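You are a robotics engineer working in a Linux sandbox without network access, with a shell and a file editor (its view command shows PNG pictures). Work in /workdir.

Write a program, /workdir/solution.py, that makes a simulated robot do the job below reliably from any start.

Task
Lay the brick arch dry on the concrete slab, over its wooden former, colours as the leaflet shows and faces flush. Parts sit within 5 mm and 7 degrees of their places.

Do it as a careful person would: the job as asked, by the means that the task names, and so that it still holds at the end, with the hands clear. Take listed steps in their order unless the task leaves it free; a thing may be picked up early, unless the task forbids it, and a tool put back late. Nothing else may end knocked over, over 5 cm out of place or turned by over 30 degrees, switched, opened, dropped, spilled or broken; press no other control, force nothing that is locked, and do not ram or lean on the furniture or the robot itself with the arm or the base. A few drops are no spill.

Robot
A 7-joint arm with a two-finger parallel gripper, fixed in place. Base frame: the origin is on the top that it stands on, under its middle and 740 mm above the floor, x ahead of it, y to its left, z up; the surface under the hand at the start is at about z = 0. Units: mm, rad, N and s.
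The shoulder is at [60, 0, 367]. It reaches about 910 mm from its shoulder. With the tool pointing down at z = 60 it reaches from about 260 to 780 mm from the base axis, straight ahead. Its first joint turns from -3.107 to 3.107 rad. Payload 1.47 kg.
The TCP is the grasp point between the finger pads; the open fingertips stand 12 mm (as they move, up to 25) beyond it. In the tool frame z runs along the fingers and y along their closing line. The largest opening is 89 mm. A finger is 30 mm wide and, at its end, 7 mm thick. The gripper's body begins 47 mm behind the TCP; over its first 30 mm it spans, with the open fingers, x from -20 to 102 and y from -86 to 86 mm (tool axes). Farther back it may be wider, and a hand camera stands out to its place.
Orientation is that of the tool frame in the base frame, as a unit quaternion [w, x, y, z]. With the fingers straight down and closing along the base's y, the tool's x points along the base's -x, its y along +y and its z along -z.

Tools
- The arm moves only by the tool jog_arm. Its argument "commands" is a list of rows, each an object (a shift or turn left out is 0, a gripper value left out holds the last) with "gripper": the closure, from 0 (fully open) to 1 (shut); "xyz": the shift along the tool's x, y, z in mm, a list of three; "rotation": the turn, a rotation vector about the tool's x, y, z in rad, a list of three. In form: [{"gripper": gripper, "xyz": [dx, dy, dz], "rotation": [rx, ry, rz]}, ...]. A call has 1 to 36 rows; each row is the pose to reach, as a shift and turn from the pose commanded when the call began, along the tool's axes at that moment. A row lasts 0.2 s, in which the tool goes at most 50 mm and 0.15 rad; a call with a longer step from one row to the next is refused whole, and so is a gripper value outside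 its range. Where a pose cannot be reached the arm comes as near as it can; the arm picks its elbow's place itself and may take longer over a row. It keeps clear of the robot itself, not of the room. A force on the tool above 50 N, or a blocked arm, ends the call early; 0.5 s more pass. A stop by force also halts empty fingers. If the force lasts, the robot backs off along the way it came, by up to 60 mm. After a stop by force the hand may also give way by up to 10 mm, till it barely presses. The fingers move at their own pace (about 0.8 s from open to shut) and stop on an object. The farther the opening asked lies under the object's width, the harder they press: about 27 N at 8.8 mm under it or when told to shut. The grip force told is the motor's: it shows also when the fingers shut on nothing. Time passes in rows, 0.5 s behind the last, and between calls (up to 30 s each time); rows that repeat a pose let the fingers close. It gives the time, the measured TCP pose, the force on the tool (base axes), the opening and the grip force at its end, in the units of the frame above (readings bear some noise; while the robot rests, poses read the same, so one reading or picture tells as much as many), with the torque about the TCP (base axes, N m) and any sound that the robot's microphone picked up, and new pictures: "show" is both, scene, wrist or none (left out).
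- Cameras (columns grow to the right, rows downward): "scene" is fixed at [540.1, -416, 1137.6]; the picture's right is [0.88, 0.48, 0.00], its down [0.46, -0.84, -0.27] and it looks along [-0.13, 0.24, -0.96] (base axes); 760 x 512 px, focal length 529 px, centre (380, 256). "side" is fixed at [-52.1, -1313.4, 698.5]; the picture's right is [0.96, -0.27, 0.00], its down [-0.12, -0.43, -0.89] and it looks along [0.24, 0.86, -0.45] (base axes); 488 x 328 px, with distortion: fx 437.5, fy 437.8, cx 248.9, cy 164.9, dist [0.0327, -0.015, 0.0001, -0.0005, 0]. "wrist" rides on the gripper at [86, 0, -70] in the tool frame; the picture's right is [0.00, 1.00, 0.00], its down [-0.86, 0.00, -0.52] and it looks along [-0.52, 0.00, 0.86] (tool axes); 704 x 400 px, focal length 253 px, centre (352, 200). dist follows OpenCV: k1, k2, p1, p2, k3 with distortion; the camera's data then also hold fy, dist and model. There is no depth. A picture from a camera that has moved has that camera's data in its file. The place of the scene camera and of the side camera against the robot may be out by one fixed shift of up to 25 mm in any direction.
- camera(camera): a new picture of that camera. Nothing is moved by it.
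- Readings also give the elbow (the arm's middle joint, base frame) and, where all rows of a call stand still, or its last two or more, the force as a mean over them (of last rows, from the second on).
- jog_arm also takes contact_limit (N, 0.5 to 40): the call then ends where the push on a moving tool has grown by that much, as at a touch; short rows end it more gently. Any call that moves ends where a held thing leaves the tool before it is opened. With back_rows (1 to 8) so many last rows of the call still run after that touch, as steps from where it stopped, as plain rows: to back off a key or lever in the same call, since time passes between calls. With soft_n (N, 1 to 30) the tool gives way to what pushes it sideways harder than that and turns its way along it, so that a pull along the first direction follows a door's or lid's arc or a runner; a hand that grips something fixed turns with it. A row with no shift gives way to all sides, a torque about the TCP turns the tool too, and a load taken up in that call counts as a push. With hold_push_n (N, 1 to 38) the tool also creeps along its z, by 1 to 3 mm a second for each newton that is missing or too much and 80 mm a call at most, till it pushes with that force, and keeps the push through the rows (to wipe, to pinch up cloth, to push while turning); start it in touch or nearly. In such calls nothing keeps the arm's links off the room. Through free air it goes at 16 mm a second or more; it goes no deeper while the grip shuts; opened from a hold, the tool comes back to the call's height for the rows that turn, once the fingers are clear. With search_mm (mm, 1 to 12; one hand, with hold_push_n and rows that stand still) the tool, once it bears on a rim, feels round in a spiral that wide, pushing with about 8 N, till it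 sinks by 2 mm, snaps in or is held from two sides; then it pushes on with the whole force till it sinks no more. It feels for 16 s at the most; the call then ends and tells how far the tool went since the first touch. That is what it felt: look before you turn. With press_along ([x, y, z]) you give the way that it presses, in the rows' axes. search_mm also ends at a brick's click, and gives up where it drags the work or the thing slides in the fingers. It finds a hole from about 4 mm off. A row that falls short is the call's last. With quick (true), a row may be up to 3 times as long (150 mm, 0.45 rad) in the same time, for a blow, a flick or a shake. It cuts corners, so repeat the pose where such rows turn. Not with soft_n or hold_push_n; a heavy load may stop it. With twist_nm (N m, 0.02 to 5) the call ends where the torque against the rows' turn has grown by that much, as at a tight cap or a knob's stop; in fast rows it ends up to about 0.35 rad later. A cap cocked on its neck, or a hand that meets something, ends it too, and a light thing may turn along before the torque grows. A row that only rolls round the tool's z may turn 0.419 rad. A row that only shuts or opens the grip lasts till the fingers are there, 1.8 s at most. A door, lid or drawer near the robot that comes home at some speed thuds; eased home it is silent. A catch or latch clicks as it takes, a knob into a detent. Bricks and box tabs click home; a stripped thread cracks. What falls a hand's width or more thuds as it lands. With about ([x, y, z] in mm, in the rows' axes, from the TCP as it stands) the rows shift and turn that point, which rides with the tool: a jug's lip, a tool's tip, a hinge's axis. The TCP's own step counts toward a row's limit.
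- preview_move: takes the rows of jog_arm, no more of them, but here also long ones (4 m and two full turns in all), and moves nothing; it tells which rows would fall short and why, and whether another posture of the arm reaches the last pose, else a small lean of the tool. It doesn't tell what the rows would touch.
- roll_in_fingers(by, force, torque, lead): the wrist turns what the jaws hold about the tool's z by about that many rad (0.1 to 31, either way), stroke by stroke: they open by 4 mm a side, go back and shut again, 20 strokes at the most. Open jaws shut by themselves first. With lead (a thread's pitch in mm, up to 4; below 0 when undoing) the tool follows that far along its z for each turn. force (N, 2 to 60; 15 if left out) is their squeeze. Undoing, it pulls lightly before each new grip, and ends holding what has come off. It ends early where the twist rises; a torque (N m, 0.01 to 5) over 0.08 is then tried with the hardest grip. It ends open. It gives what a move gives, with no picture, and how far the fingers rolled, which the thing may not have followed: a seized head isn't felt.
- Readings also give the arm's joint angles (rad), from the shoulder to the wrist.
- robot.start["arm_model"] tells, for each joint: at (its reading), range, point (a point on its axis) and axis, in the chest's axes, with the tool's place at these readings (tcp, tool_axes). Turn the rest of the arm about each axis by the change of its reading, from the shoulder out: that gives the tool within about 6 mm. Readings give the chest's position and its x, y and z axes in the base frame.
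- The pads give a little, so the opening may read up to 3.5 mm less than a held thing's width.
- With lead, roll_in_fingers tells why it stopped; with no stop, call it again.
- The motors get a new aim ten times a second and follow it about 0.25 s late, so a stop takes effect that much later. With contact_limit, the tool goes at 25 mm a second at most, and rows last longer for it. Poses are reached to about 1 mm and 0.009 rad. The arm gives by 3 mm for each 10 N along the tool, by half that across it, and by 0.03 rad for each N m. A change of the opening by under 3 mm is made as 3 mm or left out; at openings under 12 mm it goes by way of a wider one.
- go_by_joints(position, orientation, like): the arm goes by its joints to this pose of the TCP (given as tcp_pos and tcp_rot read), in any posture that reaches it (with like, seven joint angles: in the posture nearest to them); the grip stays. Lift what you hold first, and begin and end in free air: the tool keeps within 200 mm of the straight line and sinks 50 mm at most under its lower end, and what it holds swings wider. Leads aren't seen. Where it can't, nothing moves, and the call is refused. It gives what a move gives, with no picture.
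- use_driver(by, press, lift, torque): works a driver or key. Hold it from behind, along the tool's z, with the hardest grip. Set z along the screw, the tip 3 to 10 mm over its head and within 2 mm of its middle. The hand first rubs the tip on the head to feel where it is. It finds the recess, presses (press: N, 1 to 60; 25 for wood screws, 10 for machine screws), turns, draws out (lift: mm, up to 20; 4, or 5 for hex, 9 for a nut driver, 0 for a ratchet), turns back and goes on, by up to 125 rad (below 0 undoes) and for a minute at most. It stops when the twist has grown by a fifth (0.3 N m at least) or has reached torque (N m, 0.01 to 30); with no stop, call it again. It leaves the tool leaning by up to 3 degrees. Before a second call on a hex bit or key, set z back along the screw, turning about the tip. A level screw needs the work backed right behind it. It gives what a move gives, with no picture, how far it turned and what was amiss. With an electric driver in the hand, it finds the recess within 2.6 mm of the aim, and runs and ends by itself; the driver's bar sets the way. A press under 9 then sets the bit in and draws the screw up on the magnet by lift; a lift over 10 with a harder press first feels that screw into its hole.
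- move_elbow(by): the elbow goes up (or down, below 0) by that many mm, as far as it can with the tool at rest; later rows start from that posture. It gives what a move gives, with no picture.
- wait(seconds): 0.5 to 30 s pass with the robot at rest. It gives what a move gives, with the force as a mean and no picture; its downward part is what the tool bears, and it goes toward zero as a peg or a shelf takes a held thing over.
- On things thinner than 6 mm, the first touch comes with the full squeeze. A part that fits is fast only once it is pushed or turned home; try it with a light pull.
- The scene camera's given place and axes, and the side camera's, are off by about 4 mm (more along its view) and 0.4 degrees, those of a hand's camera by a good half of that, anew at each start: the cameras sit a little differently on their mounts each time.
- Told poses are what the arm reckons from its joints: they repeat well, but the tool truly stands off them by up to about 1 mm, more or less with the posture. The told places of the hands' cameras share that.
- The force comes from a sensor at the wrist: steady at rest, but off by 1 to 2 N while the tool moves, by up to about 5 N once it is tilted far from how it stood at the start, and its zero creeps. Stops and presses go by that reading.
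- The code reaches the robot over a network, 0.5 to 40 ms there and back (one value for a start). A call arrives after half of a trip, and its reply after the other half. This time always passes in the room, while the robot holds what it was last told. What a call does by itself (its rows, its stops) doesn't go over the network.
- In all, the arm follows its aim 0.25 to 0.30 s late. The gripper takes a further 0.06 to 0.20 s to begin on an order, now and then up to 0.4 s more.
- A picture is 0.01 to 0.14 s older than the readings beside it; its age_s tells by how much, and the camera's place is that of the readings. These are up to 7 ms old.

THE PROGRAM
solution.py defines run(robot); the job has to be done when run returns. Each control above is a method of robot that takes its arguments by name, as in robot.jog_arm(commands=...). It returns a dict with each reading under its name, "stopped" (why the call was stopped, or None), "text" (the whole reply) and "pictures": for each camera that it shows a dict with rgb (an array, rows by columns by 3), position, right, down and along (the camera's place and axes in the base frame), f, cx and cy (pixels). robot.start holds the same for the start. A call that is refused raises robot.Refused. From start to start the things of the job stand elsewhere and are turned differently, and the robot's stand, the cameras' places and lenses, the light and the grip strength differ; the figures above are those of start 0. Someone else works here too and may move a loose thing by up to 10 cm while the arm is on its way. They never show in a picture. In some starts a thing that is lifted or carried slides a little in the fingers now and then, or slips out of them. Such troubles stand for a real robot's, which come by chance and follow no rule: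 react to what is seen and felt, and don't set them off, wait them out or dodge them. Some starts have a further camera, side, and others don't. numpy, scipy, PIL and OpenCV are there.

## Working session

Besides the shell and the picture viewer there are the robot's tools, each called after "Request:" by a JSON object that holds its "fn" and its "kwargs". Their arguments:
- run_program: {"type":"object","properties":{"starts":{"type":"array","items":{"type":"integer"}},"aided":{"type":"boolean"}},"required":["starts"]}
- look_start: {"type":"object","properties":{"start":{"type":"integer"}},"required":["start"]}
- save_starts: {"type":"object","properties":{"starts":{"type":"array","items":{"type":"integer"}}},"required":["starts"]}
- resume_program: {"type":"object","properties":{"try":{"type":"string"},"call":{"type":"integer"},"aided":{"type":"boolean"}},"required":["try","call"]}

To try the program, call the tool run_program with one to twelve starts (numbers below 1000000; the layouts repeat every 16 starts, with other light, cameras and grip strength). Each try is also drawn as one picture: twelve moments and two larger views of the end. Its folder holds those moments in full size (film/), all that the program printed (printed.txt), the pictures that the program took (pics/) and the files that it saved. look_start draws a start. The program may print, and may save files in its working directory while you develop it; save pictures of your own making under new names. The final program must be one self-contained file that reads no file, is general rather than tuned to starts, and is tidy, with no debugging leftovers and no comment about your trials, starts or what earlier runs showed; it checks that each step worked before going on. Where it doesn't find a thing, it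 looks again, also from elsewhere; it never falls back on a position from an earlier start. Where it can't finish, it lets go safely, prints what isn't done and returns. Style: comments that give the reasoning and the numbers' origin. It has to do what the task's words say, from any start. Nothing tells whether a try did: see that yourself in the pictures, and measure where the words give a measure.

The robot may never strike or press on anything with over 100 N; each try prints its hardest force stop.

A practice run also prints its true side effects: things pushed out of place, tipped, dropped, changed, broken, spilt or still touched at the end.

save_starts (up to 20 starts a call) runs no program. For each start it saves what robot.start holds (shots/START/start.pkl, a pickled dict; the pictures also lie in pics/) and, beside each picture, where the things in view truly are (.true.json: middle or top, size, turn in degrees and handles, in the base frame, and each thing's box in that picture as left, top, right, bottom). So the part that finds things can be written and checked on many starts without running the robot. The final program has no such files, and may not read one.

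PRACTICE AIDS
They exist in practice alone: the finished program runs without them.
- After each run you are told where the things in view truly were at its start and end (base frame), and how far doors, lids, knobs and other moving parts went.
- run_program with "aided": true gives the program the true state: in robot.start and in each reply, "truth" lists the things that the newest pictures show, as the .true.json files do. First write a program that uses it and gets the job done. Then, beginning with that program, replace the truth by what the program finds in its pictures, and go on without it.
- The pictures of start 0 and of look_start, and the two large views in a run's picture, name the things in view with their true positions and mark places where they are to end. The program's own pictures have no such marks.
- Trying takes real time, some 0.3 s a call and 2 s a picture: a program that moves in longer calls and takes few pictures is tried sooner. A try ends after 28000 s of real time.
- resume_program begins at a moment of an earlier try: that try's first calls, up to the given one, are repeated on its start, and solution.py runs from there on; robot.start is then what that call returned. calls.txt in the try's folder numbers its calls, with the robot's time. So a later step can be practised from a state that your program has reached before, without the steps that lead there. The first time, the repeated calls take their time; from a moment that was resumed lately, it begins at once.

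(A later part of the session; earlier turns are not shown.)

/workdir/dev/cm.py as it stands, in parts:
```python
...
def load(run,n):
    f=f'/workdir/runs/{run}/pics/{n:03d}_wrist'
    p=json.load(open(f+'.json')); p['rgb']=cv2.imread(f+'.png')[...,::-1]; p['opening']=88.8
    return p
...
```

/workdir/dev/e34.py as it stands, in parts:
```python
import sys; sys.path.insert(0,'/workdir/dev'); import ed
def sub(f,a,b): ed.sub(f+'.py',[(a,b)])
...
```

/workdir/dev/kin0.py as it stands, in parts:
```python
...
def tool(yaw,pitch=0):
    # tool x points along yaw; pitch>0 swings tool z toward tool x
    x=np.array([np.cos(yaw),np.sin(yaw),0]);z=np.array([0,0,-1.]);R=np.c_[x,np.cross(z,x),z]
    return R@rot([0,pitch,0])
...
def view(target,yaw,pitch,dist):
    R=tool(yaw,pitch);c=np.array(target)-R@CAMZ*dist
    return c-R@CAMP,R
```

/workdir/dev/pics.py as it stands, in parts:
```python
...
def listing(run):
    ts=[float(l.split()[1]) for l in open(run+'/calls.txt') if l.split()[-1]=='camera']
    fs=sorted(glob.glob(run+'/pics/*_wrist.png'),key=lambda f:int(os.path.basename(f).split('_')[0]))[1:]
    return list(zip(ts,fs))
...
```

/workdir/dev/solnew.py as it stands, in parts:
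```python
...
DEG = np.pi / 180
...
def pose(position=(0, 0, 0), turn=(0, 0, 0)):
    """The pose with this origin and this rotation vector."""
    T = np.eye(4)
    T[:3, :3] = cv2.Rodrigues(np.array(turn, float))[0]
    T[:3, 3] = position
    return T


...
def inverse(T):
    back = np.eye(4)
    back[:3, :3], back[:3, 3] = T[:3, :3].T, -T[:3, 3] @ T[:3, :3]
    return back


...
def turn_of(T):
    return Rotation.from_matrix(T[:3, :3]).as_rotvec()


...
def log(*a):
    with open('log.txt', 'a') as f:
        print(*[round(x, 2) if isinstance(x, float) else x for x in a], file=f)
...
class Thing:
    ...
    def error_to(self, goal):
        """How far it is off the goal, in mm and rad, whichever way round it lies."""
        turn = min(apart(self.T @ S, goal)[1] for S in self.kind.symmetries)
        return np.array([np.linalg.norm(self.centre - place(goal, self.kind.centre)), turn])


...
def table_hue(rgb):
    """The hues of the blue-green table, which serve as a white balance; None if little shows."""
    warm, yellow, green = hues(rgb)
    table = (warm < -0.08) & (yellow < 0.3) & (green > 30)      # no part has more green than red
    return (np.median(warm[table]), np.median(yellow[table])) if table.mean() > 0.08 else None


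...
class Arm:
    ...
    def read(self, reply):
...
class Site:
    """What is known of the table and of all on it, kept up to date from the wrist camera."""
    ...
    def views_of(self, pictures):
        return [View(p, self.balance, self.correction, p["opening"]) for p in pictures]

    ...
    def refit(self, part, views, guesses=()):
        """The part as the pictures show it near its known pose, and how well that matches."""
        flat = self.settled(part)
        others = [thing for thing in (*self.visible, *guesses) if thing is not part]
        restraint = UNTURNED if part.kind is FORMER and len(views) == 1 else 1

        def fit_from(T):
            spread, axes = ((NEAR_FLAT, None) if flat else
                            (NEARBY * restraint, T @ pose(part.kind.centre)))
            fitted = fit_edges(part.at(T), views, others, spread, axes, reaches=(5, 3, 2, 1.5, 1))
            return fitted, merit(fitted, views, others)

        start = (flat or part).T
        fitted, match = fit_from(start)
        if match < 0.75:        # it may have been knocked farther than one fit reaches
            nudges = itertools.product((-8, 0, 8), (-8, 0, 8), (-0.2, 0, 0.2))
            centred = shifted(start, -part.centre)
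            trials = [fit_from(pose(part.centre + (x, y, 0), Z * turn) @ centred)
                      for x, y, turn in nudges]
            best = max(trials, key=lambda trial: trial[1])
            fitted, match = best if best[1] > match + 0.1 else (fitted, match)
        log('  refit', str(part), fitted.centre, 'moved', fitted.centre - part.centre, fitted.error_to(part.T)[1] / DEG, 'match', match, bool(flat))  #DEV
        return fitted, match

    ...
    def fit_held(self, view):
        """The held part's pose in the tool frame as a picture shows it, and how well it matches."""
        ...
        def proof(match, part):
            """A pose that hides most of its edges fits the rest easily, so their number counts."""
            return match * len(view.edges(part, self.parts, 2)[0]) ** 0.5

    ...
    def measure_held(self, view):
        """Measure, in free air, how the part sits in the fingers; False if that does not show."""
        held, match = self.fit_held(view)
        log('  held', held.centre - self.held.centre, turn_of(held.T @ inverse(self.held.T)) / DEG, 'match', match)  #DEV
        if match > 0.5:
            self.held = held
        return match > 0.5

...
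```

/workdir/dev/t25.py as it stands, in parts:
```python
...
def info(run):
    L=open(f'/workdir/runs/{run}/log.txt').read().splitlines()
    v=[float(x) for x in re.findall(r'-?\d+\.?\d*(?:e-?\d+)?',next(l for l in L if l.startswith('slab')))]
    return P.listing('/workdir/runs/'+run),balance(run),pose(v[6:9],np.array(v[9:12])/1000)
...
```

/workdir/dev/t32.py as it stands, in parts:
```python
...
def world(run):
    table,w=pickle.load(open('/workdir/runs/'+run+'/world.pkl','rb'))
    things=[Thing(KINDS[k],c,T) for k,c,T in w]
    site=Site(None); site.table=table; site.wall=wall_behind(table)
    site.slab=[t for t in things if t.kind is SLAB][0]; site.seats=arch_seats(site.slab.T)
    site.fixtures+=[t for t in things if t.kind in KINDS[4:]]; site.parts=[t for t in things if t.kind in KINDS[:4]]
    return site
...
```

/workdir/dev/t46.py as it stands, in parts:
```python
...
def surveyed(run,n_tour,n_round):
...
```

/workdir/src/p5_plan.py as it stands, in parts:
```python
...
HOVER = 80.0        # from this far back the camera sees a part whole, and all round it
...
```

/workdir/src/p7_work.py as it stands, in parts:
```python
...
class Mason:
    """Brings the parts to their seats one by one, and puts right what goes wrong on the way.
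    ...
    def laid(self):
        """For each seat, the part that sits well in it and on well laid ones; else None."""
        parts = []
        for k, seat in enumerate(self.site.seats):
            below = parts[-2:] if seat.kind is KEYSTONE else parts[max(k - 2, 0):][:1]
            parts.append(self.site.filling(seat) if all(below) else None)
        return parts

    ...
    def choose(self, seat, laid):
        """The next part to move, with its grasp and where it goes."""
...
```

View /workdir/v/a.png

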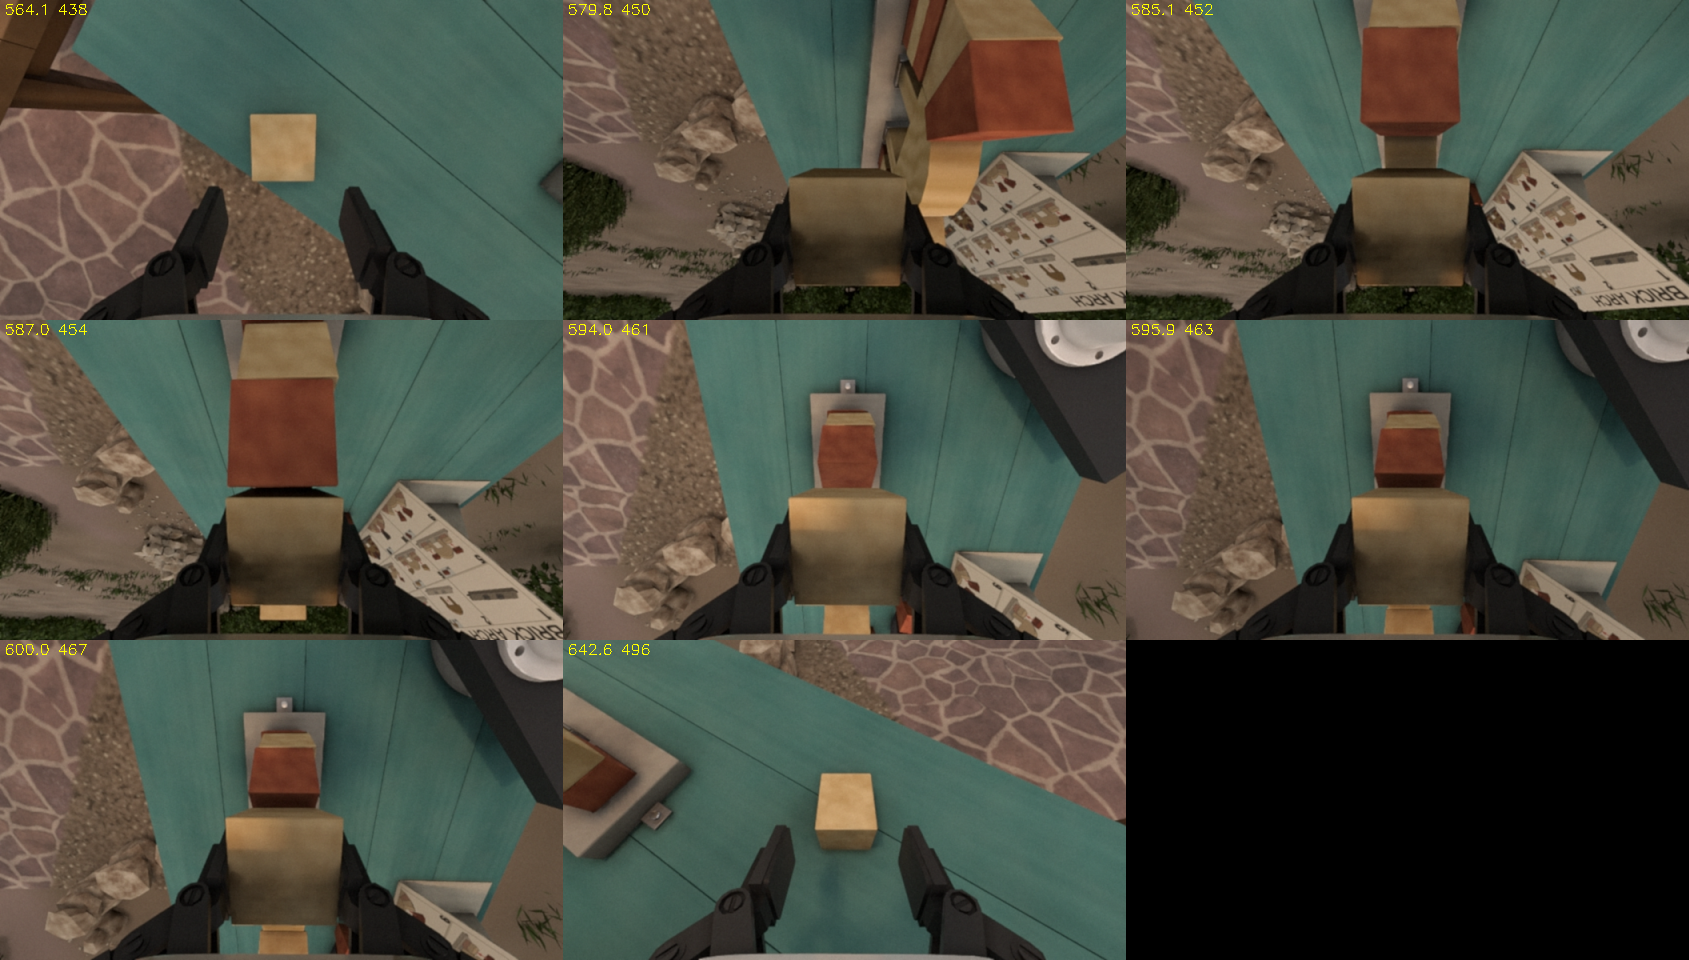

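```bash
cd /workdir; cat dev/devhead.py; ls runs/037_start1508/*.pkl | tr '\n' ' '; cat dev/mkheld.py | head -40; grep -ln fit_held dev/t*.py
```

```text
DEBUG = False
import time as _time
np.set_printoptions(precision=2, suppress=True, linewidth=200, legacy='1.25')
def log(*a):
    with open('log.txt', 'a') as f:
        print(*[round(x, 2) if isinstance(x, float) else x for x in a], file=f)
T0 = _time.time()
def dump(site, name):
    import pickle
    if site.table is not None:
        pickle.dump((site.table, [([STRAIGHT, WEDGE, KEYSTONE, FORMER, SLAB, LEAFLET].index(k.kind), k.colour, k.T) for k in site.visible[2:]]), open(name, 'wb'))
runs/037_start1508/state133.pkl runs/037_start1508/state170.pkl runs/037_start1508/state202.pkl runs/037_start1508/state234.pkl runs/037_start1508/state266.pkl runs/037_start1508/state301.pkl runs/037_start1508/state332.pkl runs/037_start1508/state365.pkl runs/037_start1508/state417.pkl runs/037_start1508/state445.pkl runs/037_start1508/state484.pkl runs/037_start1508/state524.pkl runs/037_start1508/state557.pkl runs/037_start1508/state665.pkl runs/037_start1508/state70.pkl runs/037_start1508/state701.pkl runs/037_start1508/state733.pkl runs/037_start1508/state770.pkl runs/037_start1508/state806.pkl runs/037_start1508/world.pkl # collects (run, time of in-hand pictures, kind, colour, expected pose in the tool frame, state) -> v/held_<k>.pkl
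import re; from ov import *
out=[]
for run in sys.argv[2:]:
    L=open(f'/workdir/runs/{run}/log.txt').read().splitlines(); t=0; cur=None
    states=sorted(int(f.split('state')[1][:-4]) for f in glob.glob(f'/workdir/runs/{run}/state*.pkl')); n=-1
    for l in L:
        w=l.split()
        if w[:1]==['jog']: t=float(w[2] if w[1]=='swing' else w[1])
        if w[:1]==['MOVE']:
            n+=1; cur=None; s=world(run,'state%d'%states[n]); m=Mason(None,s); laid=m.laid()
            part,(c,g,end)=m.choose(s.seats[laid.index(None)],laid)
            v=[float(x) for x in re.findall(r'-?\d+\.?\d*',l[l.index('['):])]
            if abs(c-v[6])<.011 and np.linalg.norm(part.centre-v[:3])<.1:
                cur=dict(run=run,state=states[n],k=s.parts.index(part),T=inverse(g.T),w=g.width,ts=[],at=[]); out.append(cur)
        if cur and w[:1] in(['held'],['slid?']): cur['ts'].append(t)
        if cur and w[:1]==['at']: cur['at'].append(l)
        if w[:1]==['outcome']: cur=None
pickle.dump(out,open(f'/workdir/v/held_{sys.argv[1]}.pkl','wb')); print(len(out))
dev/t11.py
```

```bash
cd /workdir; grep -m1 "^slab" runs/037_start1508/log.txt; cat > dev/t51.py <<'E'
import sys; sys.path.insert(0,'/workdir/dev'); from t46 import *
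import inspect
np.set_printoptions(precision=1,suppress=True)
run='037_start1508'; L=listing('/workdir/runs/'+run); n=sum(t<71 for t,f in L)
site,at=surveyed(run,n-5,5); print('slab',site.slab.T[:3,3],site.correction[:3,3])
table,w=pickle.load(open('/workdir/runs/'+run+'/state557.pkl','rb')); site.parts=[Thing(KINDS[k],c,T) for k,c,T in w if k<4]
m=Mason(None,site); laid=m.laid(); part,(c,g,end)=m.choose(site.seats[laid.index(None)],laid)
site.parts.remove(part); site.held=part.at(inverse(g.T)); S.log=print
site.measure_held(at(579.8,49.9)); held=site.held
src=inspect.getsource(Site.fit_held).replace("        best = max(trials,","        for m_,p_ in [first]+trials: print('   ',round(m_,2),round(proof(m_,p_),1),(inverse(view.tool)@p_.T@pose(p_.kind.centre))[:3,3]-self.held.centre,turn_of(inverse(view.tool)@p_.T@inverse(self.held.T))/DEG)\n        best = max(trials,")
import textwrap; exec(textwrap.dedent(src),vars(S)); 
for t in (587.0,594.0,595.9):
    print(t); h,mm=S.fit_held(site,at(t,49.9)); print('->',h.centre-held.centre,mm)
E
python3 dev/t51.py solnew
```

```text
slab [434.8    3.38  20.93] [-0.    0.    0.79] mount [-0.68  0.31 -0.12] [-0.85 -2.79 -3.28] 17 leaflet [495.07 434.58  49.92] 0.94
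slab [434.8   3.4  20.9] [-0.7  0.3 -0.1]
  held [-1.5  0.4  0.8] [ 0.2  0.  -0.1] match 0.9512195121951219
587.0
    0.49 6.2 [0.2 0.  0.1] [ 0.1  1.  -0.2]
    0.42 4.6 [0.7 0.2 0.1] [-0.6  0.5 -0. ]
    0.49 6.2 [0.2 0.  0.1] [ 0.1  1.  -0.2]
    0.46 5.0 [ 0.7 -0.  -0.1] [-0.   0.3  0. ]
    0.54 6.9 [-0.1  0.1  0.2] [ 0.   1.7 -0.3]
    0.49 6.2 [0.3 0.1 0.1] [ 0.1  1.1 -0.4]
    0.46 5.0 [ 0.7 -0.  -0.1] [-0.   0.3  0. ]
    0.92 7.9 [-22.    0.2   2.8] [ -0.6 -31.7   0.2]
    0.81 8.0 [-6.1 -2.   2.6] [ 0. -6.  0.]
-> [-22.    0.2   2.8] 0.9240506329113924
594.0
    0.95 10.2 [-0.1  0.1  0.5] [-0.3  0.1  0. ]
-> [-0.1  0.1  0.5] 0.95
595.9
    0.95 10.2 [-0.2  0.   0.7] [-0.3  0.3  0.1]
-> [-0.2  0.   0.7] 0.95
```

```bash
cd /workdir; grep -c "outcome slid" runs/0[23]*/log.txt | grep -v ":0" | tr '\n' ' ' | sed 's/runs\///g; s/\/log.txt//g'; cat > dev/t52.py <<'E'
# each logged 'slid': what does the next free-air picture give, from the old pose and from the adopted one?
import sys,re,glob; sys.path.insert(0,'/workdir/dev'); from t46 import *
np.set_printoptions(precision=1,suppress=True)
num=lambda l:[float(x) for x in re.findall(r'-?\d+\.?\d*(?:e-?\d+)?',l)]
for run in sys.argv[2:]:
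    lines=open(f'/workdir/runs/{run}/log.txt').read().splitlines(); L=listing('/workdir/runs/'+run)
    states=sorted(int(f.split('state')[1][:-4]) for f in glob.glob(f'/workdir/runs/{run}/state*.pkl'))
    site=world(run); n0=sum(t<states[0]+1 for t,f in L); P=[pic(f,88.8) for t,f in L[:n0-5]]
    site.balance=np.median([h for h in (table_hue(p['rgb']) for p in P) if h],0)
    v=num([l for l in lines if l.startswith('slab')][0]); site.correction=pose(v[6:9],np.array(v[9:12])/1000)
    at=lambda t,o: site.views_of([pic(min(L,key=lambda p:(p[0]<t-.15,abs(p[0]-t)))[1],o)])[0]
    moves=[]; t=0; w=0
    for l in lines:
        s=l.split()
        if s[:1]==['jog']: t=float(s[2] if s[1]=='swing' else s[1]); w=float(s[s.index('w')+1])
        if s[:1]==['MOVE']: moves.append((l,[]))
        elif moves and s[:1] in(['held'],['slid?'],['outcome'],['refit'],['at']): moves[-1][1].append((s[0],t,w,l))
    for st,(l,ev) in zip(states,moves):
        if not any('outcome slid' in e[3] for e in ev): continue
        table,w=pickle.load(open(f'/workdir/runs/{run}/state{st}.pkl','rb')); site.parts=[Thing(KINDS[k],c,T) for k,c,T in w if k<4]
        c=num(l[l.index('['):])[:3]; part=min(site.parts,key=lambda p:np.linalg.norm(p.centre-c)); site.parts.remove(part)
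        site.held=part.at(inverse(at(ev[0][1],60).tool@pose(Z*HOVER))@part.T); alarm=None
        for k,(what,t,w,line) in enumerate(ev):
            if what=='held':
                old=site.held; view=at(t,w); h,m=site.fit_held(view)
                if alarm:
                    site.held=alarm; h2,m2=site.fit_held(view)
                    print(run,t,str(part),'alarm',alarm.error_to(old.T)/[1,DEG],'| from old',h.error_to(old.T)/[1,DEG],round(m,2),'| from alarm',h2.error_to(old.T)/[1,DEG],round(m2,2),'| apart',h.error_to(h2.T)/[1,DEG],[e[3].split()[1] for e in ev[k:] if e[0]=='outcome'],flush=True)
                site.held=h if m>.5 else old; alarm=None
            if 'outcome slid' in line: alarm=site.fit_held(at(ev[k-1][1],ev[k-1][2]))[0]
E
R=($(grep -l "outcome slid" runs/0[23]*/log.txt | cut -d/ -f2)); echo; echo ${#R[@]}; (timeout 500 python3 dev/t52.py solnew ${R[@]:0:${#R[@]}/2} > v/t52a.txt 2>&1 & timeout 500 python3 dev/t52.py solnew ${R[@]:${#R[@]}/2} > v/t52b.txt 2>&1; wait); cat v/t52a.txt v/t52b.txt | sed 's/_start/_/; s/ brick//' | cut -c1-200
```

```text
021_start704:1 021_start706:1 021_start709:2 021_start712:1 021_start714:3 021_start719:1 024_start913:1 031_start1300:5 031_start1304:2 037_start1450:1 037_start1504:1 037_start1508:1 037_start1510:1 
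13
021_704 303.7 beige straight alarm [5.1 0.3] | from old [3.1 3.5] 0.86 | from alarm [5.6 1.1] 0.94 | apart [2.9 2.4] ['seated']
021_706 460.5 red straight alarm [6.1 1.4] | from old [11.1  0.6] 0.96 | from alarm [11.1  0.6] 0.96 | apart [0.  0.2] ['seated']
021_709 539.6 red straight alarm [6.3 1.7] | from old [7.1 0.7] 0.95 | from alarm [7.2 0.7] 0.93 | apart [0.1 0.1] ['seated']
021_709 833.5 beige wedge alarm [0.1 0.1] | from old [0.1 0.2] 0.93 | from alarm [0.1 0.2] 0.93 | apart [0.  0.1] ['seated']
021_712 668.7 red wedge alarm [5.3 1.1] | from old [5.3 1.1] 0.97 | from alarm [5.3 1.1] 0.97 | apart [0. 0.] ['seated']
021_714 130.7 wooden former alarm [7.  0.4] | from old [14.3 14.9] 0.97 | from alarm [12.8  4.5] 0.96 | apart [ 4.  19.4] ['slid', 'seated']
021_714 140.1 wooden former alarm [5.3 2.1] | from old [5.3 2.1] 0.96 | from alarm [5.3 2.1] 0.96 | apart [0.1 0.1] ['seated']
021_714 182.3 red straight alarm [3.2 3.7] | from old [3.2 3.7] 0.96 | from alarm [3.2 3.7] 0.96 | apart [0. 0.] ['seated']
021_719 722.2 grey keystone alarm [5.6 0.3] | from old [5.5 0.5] 0.94 | from alarm [5.6 0.5] 0.91 | apart [0.1 0.1] ['seated']
024_913 634.6 grey keystone alarm [0.5 0.7] | from old [0.4 0.2] 0.97 | from alarm [0.4 0.2] 0.97 | apart [0. 0.] ['seated']
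031_1300 229.8 wooden former alarm [1.9 0.2] | from old [1.8 0.1] 0.72 | from alarm [1.8 0.2] 0.73 | apart [0.1 0.1] ['slid', 'slid', 'slid', 'slid', 'seated']
031_1300 250.9 wooden former alarm [1.7 0.1] | from old [1.8 0.2] 0.68 | from alarm [1.8 0.2] 0.68 | apart [0.1 0.1] ['slid', 'slid', 'slid', 'seated']
031_1300 272.6 wooden former alarm [1.8 0.1] | from old [1.8 0. ] 0.62 | from alarm [1.8 0. ] 0.65 | apart [0.  0.1] ['slid', 'slid', 'seated']
031_1300 297.5 wooden former alarm [1.3 8.7] | from old [1.3 8.8] 0.83 | from alarm [1.3 8.7] 0.82 | apart [0.  0.1] ['slid', 'seated']
031_1300 314.2 wooden former alarm [1.8 0.1] | from old [1.8 0.1] 0.8 | from alarm [1.8 0.1] 0.8 | apart [0. 0.] ['seated']
031_1304 679.3 red straight alarm [1.6 0.8] | from old [0.  0.1] 0.92 | from alarm [0.  0.3] 0.94 | apart [0.  0.2] ['slid']
037_1450 358.5 red straight alarm [2.8 1.7] | from old [5.1 0.2] 0.96 | from alarm [5.1 0.2] 0.97 | apart [0.  0.1] ['seated']
037_1504 264.7 beige straight alarm [5.4 0.7] | from old [5.2 0.8] 0.97 | from alarm [5.8 0.3] 0.94 | apart [0.7 1.1] ['seated']
037_1508 593.9 beige wedge alarm [21.5 30.4] | from old [0.5 0.3] 0.95 | from alarm [22.7 30.7] 0.94 | apart [22.5 30.8] ['blocked', 'seated']
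037_1510 404.6 beige wedge alarm [4.  1.4] | from old [4.  1.4] 0.98 | from alarm [4.  1.4] 0.98 | apart [0. 0.] ['seated']
```

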